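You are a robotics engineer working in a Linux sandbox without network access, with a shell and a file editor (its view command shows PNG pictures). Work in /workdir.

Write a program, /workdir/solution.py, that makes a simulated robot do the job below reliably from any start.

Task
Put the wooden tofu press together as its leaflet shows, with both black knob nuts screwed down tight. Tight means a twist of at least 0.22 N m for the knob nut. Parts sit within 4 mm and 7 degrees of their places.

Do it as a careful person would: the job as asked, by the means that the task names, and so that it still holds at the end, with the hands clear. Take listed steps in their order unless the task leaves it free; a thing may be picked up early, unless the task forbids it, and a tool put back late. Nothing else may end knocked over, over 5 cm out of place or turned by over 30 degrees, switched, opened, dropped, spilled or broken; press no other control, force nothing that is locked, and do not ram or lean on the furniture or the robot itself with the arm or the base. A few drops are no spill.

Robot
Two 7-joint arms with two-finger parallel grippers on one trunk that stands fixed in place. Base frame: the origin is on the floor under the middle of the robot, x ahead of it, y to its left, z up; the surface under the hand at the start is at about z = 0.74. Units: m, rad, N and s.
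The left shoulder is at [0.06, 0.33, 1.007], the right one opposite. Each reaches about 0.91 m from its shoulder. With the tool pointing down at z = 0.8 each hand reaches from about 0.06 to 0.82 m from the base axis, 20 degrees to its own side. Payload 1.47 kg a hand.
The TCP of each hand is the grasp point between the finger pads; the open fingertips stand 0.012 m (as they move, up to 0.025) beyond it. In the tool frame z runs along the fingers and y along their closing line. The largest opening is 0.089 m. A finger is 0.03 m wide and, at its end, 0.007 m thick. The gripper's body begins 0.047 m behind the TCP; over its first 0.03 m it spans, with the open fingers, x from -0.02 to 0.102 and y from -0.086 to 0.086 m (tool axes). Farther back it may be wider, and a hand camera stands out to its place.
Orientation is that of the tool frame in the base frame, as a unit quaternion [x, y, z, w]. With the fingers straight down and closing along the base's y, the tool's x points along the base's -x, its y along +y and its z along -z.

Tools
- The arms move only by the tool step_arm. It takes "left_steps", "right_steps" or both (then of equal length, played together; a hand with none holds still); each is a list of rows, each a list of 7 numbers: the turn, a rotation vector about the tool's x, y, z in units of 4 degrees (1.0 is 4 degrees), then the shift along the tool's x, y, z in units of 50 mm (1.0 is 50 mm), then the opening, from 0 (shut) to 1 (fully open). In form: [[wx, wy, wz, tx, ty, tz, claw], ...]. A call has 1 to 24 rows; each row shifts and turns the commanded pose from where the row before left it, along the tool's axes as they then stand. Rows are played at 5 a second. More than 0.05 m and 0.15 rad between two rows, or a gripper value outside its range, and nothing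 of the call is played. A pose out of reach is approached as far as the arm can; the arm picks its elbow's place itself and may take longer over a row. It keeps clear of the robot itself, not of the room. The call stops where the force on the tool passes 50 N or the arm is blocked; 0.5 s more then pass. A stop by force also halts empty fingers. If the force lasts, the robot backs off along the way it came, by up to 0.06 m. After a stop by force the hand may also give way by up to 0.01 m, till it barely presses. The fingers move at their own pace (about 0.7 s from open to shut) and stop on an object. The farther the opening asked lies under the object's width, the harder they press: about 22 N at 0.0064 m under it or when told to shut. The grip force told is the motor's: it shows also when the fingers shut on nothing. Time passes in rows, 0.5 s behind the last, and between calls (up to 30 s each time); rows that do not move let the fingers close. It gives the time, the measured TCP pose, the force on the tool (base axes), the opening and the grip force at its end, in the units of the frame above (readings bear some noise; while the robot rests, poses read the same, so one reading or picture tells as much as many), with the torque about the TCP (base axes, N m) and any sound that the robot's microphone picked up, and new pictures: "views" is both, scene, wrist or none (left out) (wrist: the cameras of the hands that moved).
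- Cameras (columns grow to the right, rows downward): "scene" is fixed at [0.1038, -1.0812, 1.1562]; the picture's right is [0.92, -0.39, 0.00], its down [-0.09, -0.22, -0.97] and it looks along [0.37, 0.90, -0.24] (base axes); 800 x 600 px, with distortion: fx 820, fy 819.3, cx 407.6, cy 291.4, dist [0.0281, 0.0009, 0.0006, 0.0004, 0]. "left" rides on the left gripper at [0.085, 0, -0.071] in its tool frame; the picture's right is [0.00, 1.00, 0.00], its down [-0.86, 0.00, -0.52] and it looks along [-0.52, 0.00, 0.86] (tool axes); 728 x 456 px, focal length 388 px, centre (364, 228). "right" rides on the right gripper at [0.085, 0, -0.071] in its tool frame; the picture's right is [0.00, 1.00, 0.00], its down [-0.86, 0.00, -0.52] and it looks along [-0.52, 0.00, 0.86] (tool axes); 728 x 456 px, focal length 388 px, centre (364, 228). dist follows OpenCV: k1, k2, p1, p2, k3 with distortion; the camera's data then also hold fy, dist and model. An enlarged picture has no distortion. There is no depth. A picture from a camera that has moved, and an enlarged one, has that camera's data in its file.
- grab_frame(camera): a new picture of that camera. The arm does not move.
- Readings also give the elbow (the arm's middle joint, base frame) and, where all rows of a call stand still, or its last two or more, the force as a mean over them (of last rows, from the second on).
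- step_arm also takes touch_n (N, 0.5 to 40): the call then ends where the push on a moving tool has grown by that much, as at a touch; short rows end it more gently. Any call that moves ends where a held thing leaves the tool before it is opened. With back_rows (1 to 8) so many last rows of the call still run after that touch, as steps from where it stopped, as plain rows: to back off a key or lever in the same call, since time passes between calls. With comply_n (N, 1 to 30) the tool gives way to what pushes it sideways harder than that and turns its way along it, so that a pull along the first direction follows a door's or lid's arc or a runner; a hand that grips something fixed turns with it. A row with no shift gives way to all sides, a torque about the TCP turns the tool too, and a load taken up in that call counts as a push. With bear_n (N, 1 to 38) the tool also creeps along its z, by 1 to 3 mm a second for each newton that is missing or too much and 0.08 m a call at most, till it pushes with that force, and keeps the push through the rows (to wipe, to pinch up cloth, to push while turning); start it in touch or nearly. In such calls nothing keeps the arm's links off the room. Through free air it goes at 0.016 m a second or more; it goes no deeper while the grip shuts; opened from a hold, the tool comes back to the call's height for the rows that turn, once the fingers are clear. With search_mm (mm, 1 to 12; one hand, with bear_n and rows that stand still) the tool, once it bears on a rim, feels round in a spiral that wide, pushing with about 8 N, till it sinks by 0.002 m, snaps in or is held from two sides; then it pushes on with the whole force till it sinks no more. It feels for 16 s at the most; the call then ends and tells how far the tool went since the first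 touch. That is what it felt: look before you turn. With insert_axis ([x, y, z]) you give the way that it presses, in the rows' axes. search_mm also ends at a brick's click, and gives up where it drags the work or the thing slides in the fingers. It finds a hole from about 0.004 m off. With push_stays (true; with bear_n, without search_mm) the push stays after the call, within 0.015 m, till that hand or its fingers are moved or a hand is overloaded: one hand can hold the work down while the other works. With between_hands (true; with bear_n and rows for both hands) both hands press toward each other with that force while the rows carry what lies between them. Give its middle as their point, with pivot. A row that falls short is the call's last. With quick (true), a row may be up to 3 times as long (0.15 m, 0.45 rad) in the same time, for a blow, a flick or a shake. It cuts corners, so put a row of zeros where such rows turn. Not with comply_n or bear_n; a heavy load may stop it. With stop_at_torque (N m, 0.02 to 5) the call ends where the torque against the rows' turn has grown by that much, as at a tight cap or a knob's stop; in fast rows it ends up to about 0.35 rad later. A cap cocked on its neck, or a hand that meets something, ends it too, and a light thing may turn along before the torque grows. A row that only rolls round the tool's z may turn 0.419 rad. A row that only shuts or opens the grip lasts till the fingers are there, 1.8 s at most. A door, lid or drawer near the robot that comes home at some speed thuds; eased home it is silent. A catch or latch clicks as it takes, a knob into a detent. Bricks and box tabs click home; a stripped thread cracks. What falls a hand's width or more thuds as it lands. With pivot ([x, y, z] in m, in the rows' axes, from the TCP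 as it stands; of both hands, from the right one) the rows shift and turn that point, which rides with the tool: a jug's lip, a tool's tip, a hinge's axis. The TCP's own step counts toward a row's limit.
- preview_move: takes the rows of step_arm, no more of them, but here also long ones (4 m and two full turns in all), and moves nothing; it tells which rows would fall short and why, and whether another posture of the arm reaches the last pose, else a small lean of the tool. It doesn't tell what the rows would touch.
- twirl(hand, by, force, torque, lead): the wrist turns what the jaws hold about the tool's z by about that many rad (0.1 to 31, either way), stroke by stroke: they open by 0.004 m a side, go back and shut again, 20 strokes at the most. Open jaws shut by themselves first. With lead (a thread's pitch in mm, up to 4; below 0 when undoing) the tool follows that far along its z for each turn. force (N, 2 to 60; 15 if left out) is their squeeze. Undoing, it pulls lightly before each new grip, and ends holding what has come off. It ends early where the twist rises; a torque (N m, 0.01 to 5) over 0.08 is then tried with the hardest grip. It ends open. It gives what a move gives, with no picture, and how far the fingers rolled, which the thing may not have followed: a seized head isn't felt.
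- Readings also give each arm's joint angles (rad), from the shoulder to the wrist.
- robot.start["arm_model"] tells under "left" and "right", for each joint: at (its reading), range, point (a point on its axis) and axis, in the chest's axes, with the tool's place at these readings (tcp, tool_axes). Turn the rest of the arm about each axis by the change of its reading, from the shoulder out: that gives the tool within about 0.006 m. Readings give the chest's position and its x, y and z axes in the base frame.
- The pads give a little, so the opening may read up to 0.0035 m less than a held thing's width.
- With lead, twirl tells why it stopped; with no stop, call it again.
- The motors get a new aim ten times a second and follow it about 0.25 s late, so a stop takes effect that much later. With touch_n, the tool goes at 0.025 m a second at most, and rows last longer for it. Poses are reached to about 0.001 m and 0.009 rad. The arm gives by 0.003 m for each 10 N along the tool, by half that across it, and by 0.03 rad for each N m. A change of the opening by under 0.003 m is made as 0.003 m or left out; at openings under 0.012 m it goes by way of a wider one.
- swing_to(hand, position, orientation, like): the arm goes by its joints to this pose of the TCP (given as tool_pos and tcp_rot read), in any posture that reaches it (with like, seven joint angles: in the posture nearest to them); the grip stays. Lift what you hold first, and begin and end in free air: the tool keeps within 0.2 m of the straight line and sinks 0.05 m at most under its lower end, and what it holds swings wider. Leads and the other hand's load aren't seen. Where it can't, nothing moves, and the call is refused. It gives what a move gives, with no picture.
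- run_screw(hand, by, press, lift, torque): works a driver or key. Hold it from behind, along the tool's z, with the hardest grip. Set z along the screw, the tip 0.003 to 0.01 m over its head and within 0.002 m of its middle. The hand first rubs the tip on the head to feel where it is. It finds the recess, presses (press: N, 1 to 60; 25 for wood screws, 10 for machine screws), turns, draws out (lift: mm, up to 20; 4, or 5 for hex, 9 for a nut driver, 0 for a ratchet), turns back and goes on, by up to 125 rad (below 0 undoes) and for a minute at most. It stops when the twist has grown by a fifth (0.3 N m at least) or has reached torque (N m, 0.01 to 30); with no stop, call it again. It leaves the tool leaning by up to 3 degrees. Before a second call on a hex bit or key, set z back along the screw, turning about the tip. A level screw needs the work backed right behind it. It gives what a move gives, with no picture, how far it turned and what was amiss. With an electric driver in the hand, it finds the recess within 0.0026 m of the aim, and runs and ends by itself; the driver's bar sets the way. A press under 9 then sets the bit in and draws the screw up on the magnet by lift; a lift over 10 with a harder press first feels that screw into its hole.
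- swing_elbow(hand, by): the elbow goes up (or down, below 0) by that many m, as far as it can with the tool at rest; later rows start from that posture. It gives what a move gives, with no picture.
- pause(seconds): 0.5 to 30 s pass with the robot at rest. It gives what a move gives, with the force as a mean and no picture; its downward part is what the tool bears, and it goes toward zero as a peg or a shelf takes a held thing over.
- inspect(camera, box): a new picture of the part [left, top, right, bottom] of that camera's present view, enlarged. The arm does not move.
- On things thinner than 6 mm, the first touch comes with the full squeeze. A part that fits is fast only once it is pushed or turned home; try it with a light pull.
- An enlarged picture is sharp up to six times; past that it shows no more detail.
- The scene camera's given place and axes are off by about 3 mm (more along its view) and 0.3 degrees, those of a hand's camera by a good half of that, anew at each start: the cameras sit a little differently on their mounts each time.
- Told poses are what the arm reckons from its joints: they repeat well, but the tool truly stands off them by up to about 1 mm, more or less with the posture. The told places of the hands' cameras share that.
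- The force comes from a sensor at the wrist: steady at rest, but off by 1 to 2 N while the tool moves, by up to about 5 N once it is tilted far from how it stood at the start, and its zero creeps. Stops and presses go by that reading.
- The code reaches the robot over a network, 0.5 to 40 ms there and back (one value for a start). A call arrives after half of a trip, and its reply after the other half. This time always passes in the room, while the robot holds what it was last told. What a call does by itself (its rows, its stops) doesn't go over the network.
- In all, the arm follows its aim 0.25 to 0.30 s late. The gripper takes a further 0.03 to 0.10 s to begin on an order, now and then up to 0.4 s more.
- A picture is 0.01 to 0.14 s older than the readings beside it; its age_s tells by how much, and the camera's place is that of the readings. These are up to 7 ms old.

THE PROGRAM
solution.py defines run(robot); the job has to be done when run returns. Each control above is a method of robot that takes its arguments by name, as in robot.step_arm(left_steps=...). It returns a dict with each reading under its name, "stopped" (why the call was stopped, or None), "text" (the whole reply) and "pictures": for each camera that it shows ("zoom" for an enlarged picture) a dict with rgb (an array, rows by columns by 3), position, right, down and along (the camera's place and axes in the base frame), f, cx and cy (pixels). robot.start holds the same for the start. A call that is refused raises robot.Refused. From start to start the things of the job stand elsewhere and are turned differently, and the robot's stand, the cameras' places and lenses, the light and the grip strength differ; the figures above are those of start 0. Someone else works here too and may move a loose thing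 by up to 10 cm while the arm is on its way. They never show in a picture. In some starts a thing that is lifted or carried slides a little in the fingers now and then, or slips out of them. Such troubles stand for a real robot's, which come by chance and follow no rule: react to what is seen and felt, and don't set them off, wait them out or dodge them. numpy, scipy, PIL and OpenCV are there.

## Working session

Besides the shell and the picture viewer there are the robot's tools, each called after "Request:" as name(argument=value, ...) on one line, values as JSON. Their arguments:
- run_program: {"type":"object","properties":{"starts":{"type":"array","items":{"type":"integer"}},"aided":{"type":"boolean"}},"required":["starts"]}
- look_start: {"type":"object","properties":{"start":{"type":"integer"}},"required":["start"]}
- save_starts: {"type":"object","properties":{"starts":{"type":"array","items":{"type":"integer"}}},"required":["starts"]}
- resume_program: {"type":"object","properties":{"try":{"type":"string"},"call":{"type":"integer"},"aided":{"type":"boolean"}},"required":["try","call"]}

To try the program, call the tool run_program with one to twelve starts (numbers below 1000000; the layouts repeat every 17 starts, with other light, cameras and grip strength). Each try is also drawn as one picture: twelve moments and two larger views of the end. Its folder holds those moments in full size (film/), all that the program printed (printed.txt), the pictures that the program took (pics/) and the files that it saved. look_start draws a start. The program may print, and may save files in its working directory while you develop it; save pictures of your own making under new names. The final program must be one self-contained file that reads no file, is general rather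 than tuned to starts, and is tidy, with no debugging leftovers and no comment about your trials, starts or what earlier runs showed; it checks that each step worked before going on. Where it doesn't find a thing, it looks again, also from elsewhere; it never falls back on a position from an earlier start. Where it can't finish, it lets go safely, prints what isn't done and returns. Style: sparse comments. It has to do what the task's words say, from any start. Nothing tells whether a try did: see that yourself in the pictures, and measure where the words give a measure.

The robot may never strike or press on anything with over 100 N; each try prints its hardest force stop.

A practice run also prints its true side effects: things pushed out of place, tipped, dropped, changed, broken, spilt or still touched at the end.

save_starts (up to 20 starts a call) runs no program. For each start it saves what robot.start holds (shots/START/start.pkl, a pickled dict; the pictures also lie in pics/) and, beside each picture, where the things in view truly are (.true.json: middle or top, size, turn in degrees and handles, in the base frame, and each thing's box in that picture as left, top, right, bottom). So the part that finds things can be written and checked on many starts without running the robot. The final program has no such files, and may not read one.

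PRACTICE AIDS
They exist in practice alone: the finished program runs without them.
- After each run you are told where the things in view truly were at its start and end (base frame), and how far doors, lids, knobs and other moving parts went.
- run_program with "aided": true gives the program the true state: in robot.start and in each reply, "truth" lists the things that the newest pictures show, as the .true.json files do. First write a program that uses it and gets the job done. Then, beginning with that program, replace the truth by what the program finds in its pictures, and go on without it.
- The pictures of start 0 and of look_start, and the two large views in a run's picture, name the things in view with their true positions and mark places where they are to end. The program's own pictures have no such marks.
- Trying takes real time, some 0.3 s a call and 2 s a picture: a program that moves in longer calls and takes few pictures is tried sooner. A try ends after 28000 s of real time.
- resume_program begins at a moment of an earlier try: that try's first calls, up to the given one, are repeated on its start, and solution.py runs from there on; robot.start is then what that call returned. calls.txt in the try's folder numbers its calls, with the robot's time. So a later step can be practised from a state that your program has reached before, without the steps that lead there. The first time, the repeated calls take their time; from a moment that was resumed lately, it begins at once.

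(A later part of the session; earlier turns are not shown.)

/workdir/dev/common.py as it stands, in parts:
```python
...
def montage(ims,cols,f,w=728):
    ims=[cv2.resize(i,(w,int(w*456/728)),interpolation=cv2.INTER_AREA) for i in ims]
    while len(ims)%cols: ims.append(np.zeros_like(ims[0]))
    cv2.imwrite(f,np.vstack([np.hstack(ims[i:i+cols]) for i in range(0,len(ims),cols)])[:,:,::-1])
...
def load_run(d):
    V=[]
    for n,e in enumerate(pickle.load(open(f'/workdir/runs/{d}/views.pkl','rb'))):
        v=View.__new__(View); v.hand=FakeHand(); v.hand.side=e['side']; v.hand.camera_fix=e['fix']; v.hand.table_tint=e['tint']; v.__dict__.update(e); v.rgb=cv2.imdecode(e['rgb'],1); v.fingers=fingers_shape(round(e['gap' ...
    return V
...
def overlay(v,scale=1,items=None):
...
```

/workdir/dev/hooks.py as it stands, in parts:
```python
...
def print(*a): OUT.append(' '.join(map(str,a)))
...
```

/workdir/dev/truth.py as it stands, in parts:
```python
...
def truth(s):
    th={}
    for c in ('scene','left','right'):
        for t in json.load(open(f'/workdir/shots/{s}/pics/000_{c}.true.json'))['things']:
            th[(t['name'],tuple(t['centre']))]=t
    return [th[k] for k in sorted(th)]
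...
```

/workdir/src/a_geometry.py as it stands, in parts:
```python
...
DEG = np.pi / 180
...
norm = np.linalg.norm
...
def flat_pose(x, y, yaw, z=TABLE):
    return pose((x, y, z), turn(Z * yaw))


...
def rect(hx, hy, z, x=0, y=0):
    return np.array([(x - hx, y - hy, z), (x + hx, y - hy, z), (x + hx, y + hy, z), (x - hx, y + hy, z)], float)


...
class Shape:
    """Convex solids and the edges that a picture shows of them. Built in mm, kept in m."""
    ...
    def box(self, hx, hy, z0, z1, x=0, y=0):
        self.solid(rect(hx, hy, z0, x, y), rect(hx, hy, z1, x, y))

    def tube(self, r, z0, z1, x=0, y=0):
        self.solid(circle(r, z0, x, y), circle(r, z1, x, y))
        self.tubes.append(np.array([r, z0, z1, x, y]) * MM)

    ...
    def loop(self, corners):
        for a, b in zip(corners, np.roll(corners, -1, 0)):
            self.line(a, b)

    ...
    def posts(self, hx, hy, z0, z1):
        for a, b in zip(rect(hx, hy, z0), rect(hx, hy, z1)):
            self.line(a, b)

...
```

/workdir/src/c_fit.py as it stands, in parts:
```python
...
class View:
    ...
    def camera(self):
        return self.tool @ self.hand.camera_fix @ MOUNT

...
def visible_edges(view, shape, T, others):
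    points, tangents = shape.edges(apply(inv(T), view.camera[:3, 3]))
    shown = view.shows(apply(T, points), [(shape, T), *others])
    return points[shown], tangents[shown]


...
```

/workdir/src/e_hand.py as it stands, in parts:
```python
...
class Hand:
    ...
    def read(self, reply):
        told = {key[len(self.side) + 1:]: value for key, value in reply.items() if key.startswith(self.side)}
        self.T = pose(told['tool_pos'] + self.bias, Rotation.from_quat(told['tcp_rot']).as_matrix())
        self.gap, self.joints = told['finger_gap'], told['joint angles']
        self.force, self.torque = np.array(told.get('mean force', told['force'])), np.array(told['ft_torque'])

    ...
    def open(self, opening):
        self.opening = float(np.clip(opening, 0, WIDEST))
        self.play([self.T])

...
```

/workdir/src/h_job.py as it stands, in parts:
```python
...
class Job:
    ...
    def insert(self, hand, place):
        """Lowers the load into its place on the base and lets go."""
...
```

```bash
cd /workdir; ls runs | tail -12; ls runs/025* ; ls shots | head -30; nproc; free -g | head -2; cat dev/plan0.py dev/pick.py dev/show.py
```

```text
021_start0
022_start0
023_start0
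024_start0
025_start0
025_start1
025_start2
025_start3
025_start5
025_start8
026_start3
027_start3
runs/025_start0:
calls.txt
film
film.png
log.txt
pics
printed.txt
snaps.pkl
solution.py
views.pkl

runs/025_start1:
calls.txt
film
film.png
log.txt
pics
printed.txt
snaps.pkl
solution.py
views.pkl

runs/025_start2:
calls.txt
film
film.png
log.txt
pics
printed.txt
snaps.pkl
solution.py
views.pkl

runs/025_start3:
calls.txt
film
film.png
log.txt
pics
printed.txt
snaps.pkl
solution.py
views.pkl

runs/025_start5:
calls.txt
film
film.png
log.txt
pics
printed.txt
snaps.pkl
solution.py
views.pkl

runs/025_start8:
calls.txt
film
film.png
log.txt
pics
printed.txt
snaps.pkl
solution.py
views.pkl
0
1
10
11
12
13
14
15
16
2
3
4
5
6
7
8
9
2
               total        used        free      shared  buff/cache   available
Mem:               3           0           3           0           0           3
exec(open('/workdir/dev/common.py').read())
sys.path.insert(0,'/workdir/dev'); from truth import truth
key={'tofu press base':BASE,'ribbed drain board':DRAIN,'grooved side board':SIDE,'end board':END,'pressing lid':LID,'round pressing block':BLOCK,'stop sleeve':SLEEVE,'cross bar':BAR,'knob nut':NUT}
class R: pass
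t0=time.time()
for k in STEPS: print(k.name,len(grips(k)),end='; ')
print(time.time()-t0, len(hand_shape(0.012,0.024).skin))
for s in map(int,sys.argv[1:]):
    r=R(); r.start=pickle.load(open(f'/workdir/shots/{s}/start.pkl','rb')); hands=[Hand(r,h) for h in('left','right')]
    W=[[key[t['name']],flat_pose(*t['centre'][:2],t['yaw']*DEG+(np.pi if key[t['name']] is SIDE else np.pi/6 if key[t['name']] is NUT else 0),t['foot_top_z'][0]),None] for t in truth(s) if t['name'] in key]
    B=[w for w in W if w[0] is BASE][0][1]
    far=apply(B,BASE.shape.skin)[:,0].max(); leaf=flat_pose(far+.03,B[1,3]+.03,-np.pi/2)
    out=[]; t0=time.time()
    for kind in STEPS:
        free=list(range(kind.count))
        for w in [w for w in W if w[0] is kind]:
            H=Heights([(v[0].shape,v[1]) for v in W if v is not w]+[(LEAFLET_BULK,leaf)],np.zeros(MAP.size))
            tw=[about(Z,a) for a in range(0,360,15)] if kind is NUT else kind.twins
            goals=[B@kind.seats[i]@t for i in free for t in tw]
            p=best_plan(kind,w[1],goals,kind.mouth+HOVER,H,hands,[])
            if p is None: out.append(f'{kind.name[:5]}:NONE'); i=free[0]; w[1]=B@kind.seats[i]
            else:
                i=min(free,key=lambda i:norm(apply(B@kind.seats[i],kind.middle)-apply(p.goal,kind.middle))); w[1]=p.goal
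                Tt=p.start@p.grip.T
                out.append(f"{kind.name[:5]}:{p.hand.side[0]}{p.cost:.0f}/t{np.arccos(-Tt[2,2])/DEG:.0f}"+(f'L{p.lean/DEG:.0f}' if p.lean else ''))
            free.remove(i)
    print(s,' '.join(out),f'{time.time()-t0:.0f}s')
exec(open('/workdir/dev/common.py').read())
# usage: pick.py RUN:n[r] ...
C={}; ims=[]
for a in sys.argv[1:]:
    r,n=a.split(':'); V=C.setdefault(r,None) or load_run(r); C[r]=V
    ims.append(overlay(V[int(n.rstrip('r'))],items=[] if n.endswith('r') else None))
montage(ims,2 if len(ims)<=4 else 3,'/workdir/dev/m.png',728 if len(ims)<=4 else 600)
exec(open('/workdir/dev/common.py').read())
V=load_run(sys.argv[1]); ims=[overlay(V[int(n.rstrip('r'))],items=[] if n.endswith('r') else None) for n in sys.argv[2:]]
montage(ims,2 if len(ims)<=4 else 3,'/workdir/dev/m.png',728 if len(ims)<=4 else 600)
```

View /workdir/start0/pics/000_scene.png

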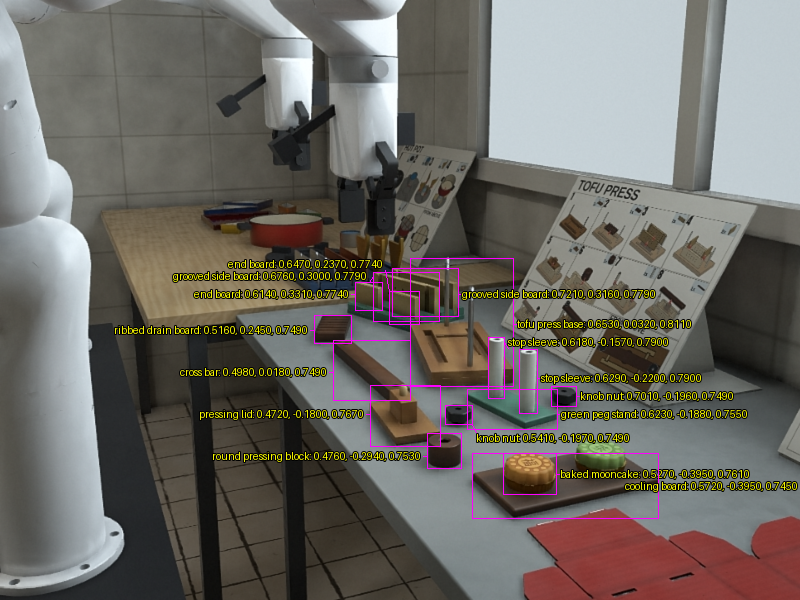

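```bash
cd /workdir; for s in 0 1 2 3 5 8; do echo "== $s"; tail -c 600 runs/025_start$s/printed.txt; tail -1 runs/025_start$s/calls.txt | cut -c1-100; done; cat dev/truth.py; python3 - <<'E'
import sys; sys.path.insert(0,'/workdir/dev')
from truth import truth
for s in (0,1,2):
    for t in truth(s):
        if 'rack' in t['name'] or 'stand' in t['name'] or 'board' in t['name']: print(s,{k:v for k,v in t.items() if k!='box'})
E
```

```text
== 0
Trouble: the lid is not where it was seen
Trouble: the pressing block slipped out of the fingers
Trouble: the knob nut did not get tight
Trouble: the knob nut did not get tight
711 1215.7 s step_arm
== 1
Trouble: the knob nut did not get tight
714 1285.1 s step_arm
== 2
Trouble: no free way for the left hand
Trouble: the pressing block does not go in
Trace <run_path>.Trouble: the pressing block does not go in
473 624.3 s step_arm
== 3
Trace <run_path>.Trouble: the right arm did not get through (None)
34 62.2 s step_arm
== 5
Trouble: the end board slipped out of the fingers
Trace ValueError: min() iterable argument is empty
285 425.3 s grab_frame
== 8
Trouble: the lid slipped out of the fingers
745 1399.3 s step_arm
import json, pickle, numpy as np
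def truth(s):
    th={}
    for c in ('scene','left','right'):
        for t in json.load(open(f'/workdir/shots/{s}/pics/000_{c}.true.json'))['things']:
            th[(t['name'],tuple(t['centre']))]=t
    return [th[k] for k in sorted(th)]
if __name__=='__main__':
    short={'tofu press base':'base','ribbed drain board':'drain','grooved side board':'side','end board':'end','pressing lid':'lid','round pressing block':'block','stop sleeve':'slv','cross bar':'bar','knob nut':'nut'}
    oth=set()
    for s in range(17):
        st=pickle.load(open(f'/workdir/shots/{s}/start.pkl','rb'))
        T=truth(s)
        print(s,' '.join(f"{short[t['name']]}({t['centre'][0]*1e3:.0f},{t['centre'][1]*1e3:.0f}"+(f",{t['yaw']:.0f})" if short[t['name']] in('base','drain','side','lid','bar') else ')') for t in T if t['name'] in short))
        oth|={t['name'] for t in T if t['name'] not in short}
    print(oth)
0 {'name': 'cooling board', 'centre': [0.572, -0.395, 0.745], 'size': [0.09, 0.18, 0.01], 'yaw': -90.0, 'tilt': 0, 'foot_top_z': [0.74, 0.75]}
0 {'name': 'end board', 'centre': [0.614, 0.331, 0.774], 'size': [0.067, 0.01, 0.052], 'yaw': -70.0, 'tilt': 0, 'foot_top_z': [0.748, 0.8]}
0 {'name': 'end board', 'centre': [0.647, 0.237, 0.774], 'size': [0.067, 0.01, 0.052], 'yaw': -70.0, 'tilt': 0, 'foot_top_z': [0.748, 0.8]}
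0 {'name': 'green peg stand', 'centre': [0.623, -0.188, 0.755], 'size': [0.12, 0.056, 0.03], 'yaw': -79.0, 'tilt': 0, 'foot_top_z': [0.74, 0.77]}
0 {'name': 'grooved side board', 'centre': [0.676, 0.3, 0.779], 'size': [0.17, 0.012, 0.062], 'yaw': -70.0, 'tilt': 0, 'foot_top_z': [0.748, 0.81]}
0 {'name': 'grooved side board', 'centre': [0.721, 0.316, 0.779], 'size': [0.17, 0.012, 0.062], 'yaw': -70.0, 'tilt': 0, 'foot_top_z': [0.748, 0.81]}
0 {'name': 'ribbed drain board', 'centre': [0.516, 0.245, 0.749], 'size': [0.111, 0.051, 0.018], 'yaw': 66.0, 'tilt': 0, 'foot_top_z': [0.74, 0.758]}
1 {'name': 'cooling board', 'centre': [0.572, -0.445, 0.745], 'size': [0.09, 0.18, 0.01], 'yaw': -90.0, 'tilt': 0, 'foot_top_z': [0.74, 0.75]}
1 {'name': 'end board', 'centre': [0.648, 0.192, 0.774], 'size': [0.067, 0.01, 0.052], 'yaw': -91.0, 'tilt': 0, 'foot_top_z': [0.748, 0.8]}
1 {'name': 'end board', 'centre': [0.649, 0.292, 0.774], 'size': [0.067, 0.01, 0.052], 'yaw': -91.0, 'tilt': 0, 'foot_top_z': [0.748, 0.8]}
1 {'name': 'green drying rack', 'centre': [0.696, 0.242, 0.751], 'size': [0.18, 0.136, 0.022], 'yaw': -91.0, 'tilt': 0, 'foot_top_z': [0.74, 0.762]}
1 {'name': 'grooved side board', 'centre': [0.696, 0.242, 0.779], 'size': [0.17, 0.012, 0.062], 'yaw': -91.0, 'tilt': 0, 'foot_top_z': [0.748, 0.81]}
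1 {'name': 'grooved side board', 'centre': [0.744, 0.241, 0.779], 'size': [0.17, 0.012, 0.062], 'yaw': -91.0, 'tilt': 0, 'foot_top_z': [0.748, 0.81]}
1 {'name': 'ribbed drain board', 'centre': [0.494, 0.194, 0.749], 'size': [0.111, 0.051, 0.018], 'yaw': 8.0, 'tilt': 0, 'foot_top_z': [0.74, 0.758]}
2 {'name': 'cooling board', 'centre': [0.572, -0.395, 0.745], 'size': [0.09, 0.18, 0.01], 'yaw': -90.0, 'tilt': 0, 'foot_top_z': [0.74, 0.75]}
2 {'name': 'end board', 'centre': [0.621, 0.351, 0.774], 'size': [0.067, 0.01, 0.052], 'yaw': -88.0, 'tilt': 0, 'foot_top_z': [0.748, 0.8]}
2 {'name': 'end board', 'centre': [0.623, 0.251, 0.774], 'size': [0.067, 0.01, 0.052], 'yaw': -88.0, 'tilt': 0, 'foot_top_z': [0.748, 0.8]}
2 {'name': 'green drying rack', 'centre': [0.67, 0.302, 0.751], 'size': [0.18, 0.136, 0.022], 'yaw': -88.0, 'tilt': 0, 'foot_top_z': [0.74, 0.762]}
2 {'name': 'grooved side board', 'centre': [0.67, 0.302, 0.779], 'size': [0.17, 0.012, 0.062], 'yaw': -88.0, 'tilt': 0, 'foot_top_z': [0.748, 0.81]}
2 {'name': 'grooved side board', 'centre': [0.718, 0.303, 0.779], 'size': [0.17, 0.012, 0.062], 'yaw': -88.0, 'tilt': 0, 'foot_top_z': [0.748, 0.81]}
2 {'name': 'ribbed drain board', 'centre': [0.487, 0.345, 0.749], 'size': [0.111, 0.051, 0.018], 'yaw': 19.0, 'tilt': 0, 'foot_top_z': [0.74, 0.758]}
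```

```bash
cd /workdir; for s in 0 1 2 3 5 8; do echo "== $s"; grep -n -B3 'slipped' runs/025_start$s/log.txt | cut -c1-150; done
```

```text
== 0
48-@284
49-PLAN pressing block [ 473.99 -295.4   753.  ] 0 right cost 1.8 tilt 5 lean 0 tip [ 0.  0. 18.]
50-   refined v41 pressing block 0.96 [ 0.44 -0.04  0.  ] gap 0.0372 F21.8
51:Trouble: the pressing block slipped out of the fingers
== 1
== 2
== 3
== 5
34-@235
35-PLAN end board [600.32 393.91 774.  ] 1 left cost 5.3 tilt 30 lean 0 tip [ 0.  0. 42.]
36-   refined v35 end board 0.9 [-1.8   1.06  0.67] gap 0.0101 F27.7
37:Trouble: the end board slipped out of the fingers
== 8
39-@257
40-PLAN lid [ 479.57 -237.63  765.  ] 0 right cost 1.4 tilt 5 lean 0 tip [ 0.  0. 16.]
41-   refined v37 lid 0.89 [-1.1  -0.42  0.31] gap 0.0481 F27.9
42:Trouble: the lid slipped out of the fingers
```

```bash
cd /workdir; cat > dev/x.py <<'E'
exec(open('/workdir/dev/common.py').read())
sys.path.insert(0,'/workdir/dev'); from truth import truth
def rack_shape():
    s = Shape(3, 8)
    s.box(90, 68, 0, 8)
    for y, half in ((-62, 6), (-24, 16), (24, 16), (62, 6)):
        s.box(90, half, 0, 22, y=y)
        s.loop(rect(90, half, 22, y=y))
    return s
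def stand_shape():
    s = Shape()
    s.box(60, 28, 0, 10)
    s.loop(rect(60, 28, 10))
    s.posts(60, 28, 1, 10)
    for k in (-1, 1):
        s.tube(4, 10, 30, x=k * 32)
    return s
V=load_run('025_start1'); ims=[]
tr={t['name']:t for t in truth(1)}
items=[(sh,flat_pose(*tr[n]['centre'][:2],tr[n]['yaw']*DEG)) for sh,n in ((rack_shape(),'green drying rack'),(stand_shape(),'green peg stand'))]
best=[]
for sh,T in items:
    r=sorted(V[14:80],key=lambda v:-len(visible_edges(v,sh,T,())[0])*(1+v.n/30)/norm(v.camera[:3,3]-T[:3,3]))
    print([v.n for v in r[:6]])
    ims+=[overlay(v,items=items) for v in r[:2]]
montage(ims,2,'/workdir/dev/m.png')
E
python3 dev/x.py
```

```text
Traceback (most recent call last):
  File "/workdir/dev/x.py", line 20, in <module>
    items=[(sh,flat_pose(*tr[n]['centre'][:2],tr[n]['yaw']*DEG)) for sh,n in ((rack_shape(),'green drying rack'),(stand_shape(),'green peg stand'))]
                          ~~^^^
KeyError: 'green peg stand'
```

View /workdir/dev/m.png

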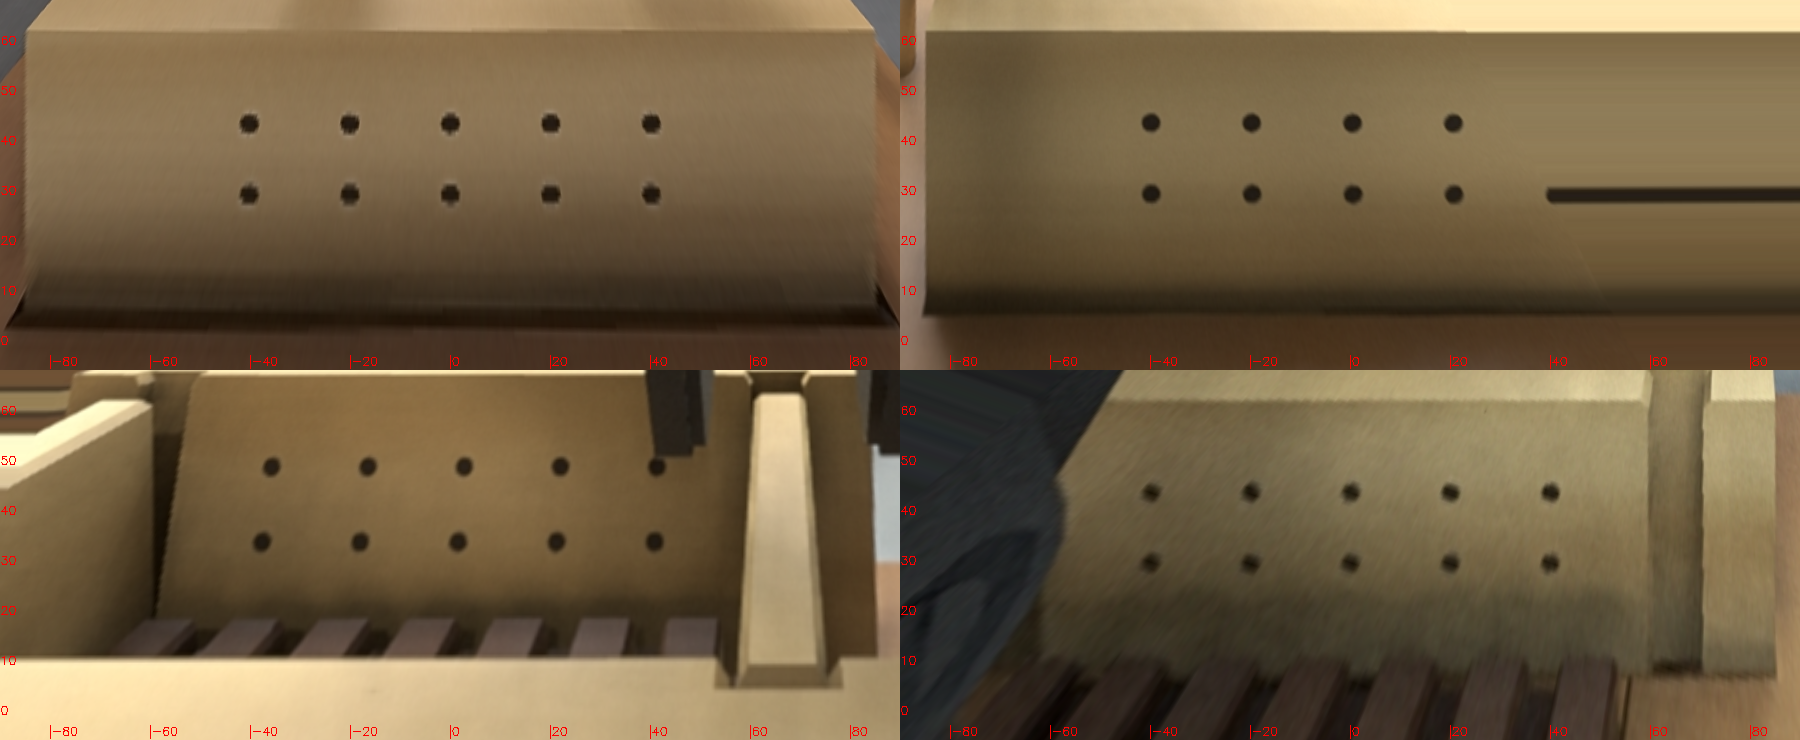

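```bash
cd /workdir; python3 - <<'E'
s=open('dev/x.py').read()
s=s.replace("items=[(sh,flat_pose(*tr[n]['centre'][:2],tr[n]['yaw']*DEG)) for sh,n in ((rack_shape(),'green drying rack'),(stand_shape(),'green peg stand'))]",
"""a,b=[T[:3,3] for n,T,_ in V[16].things if n=='sleeve']; print(norm(a-b))
items=[(rack_shape(),flat_pose(*tr['green drying rack']['centre'][:2],tr['green drying rack']['yaw']*DEG)),(stand_shape(),flat_pose(*(a+b)[:2]/2,np.arctan2(*(a-b)[1::-1])))]""")
open('dev/x.py','w').write(s)
E
python3 dev/x.py
```

```text
0.06350142595946051
[76, 20, 58, 57, 59, 16]
[36, 44, 78, 40, 32, 26]
```

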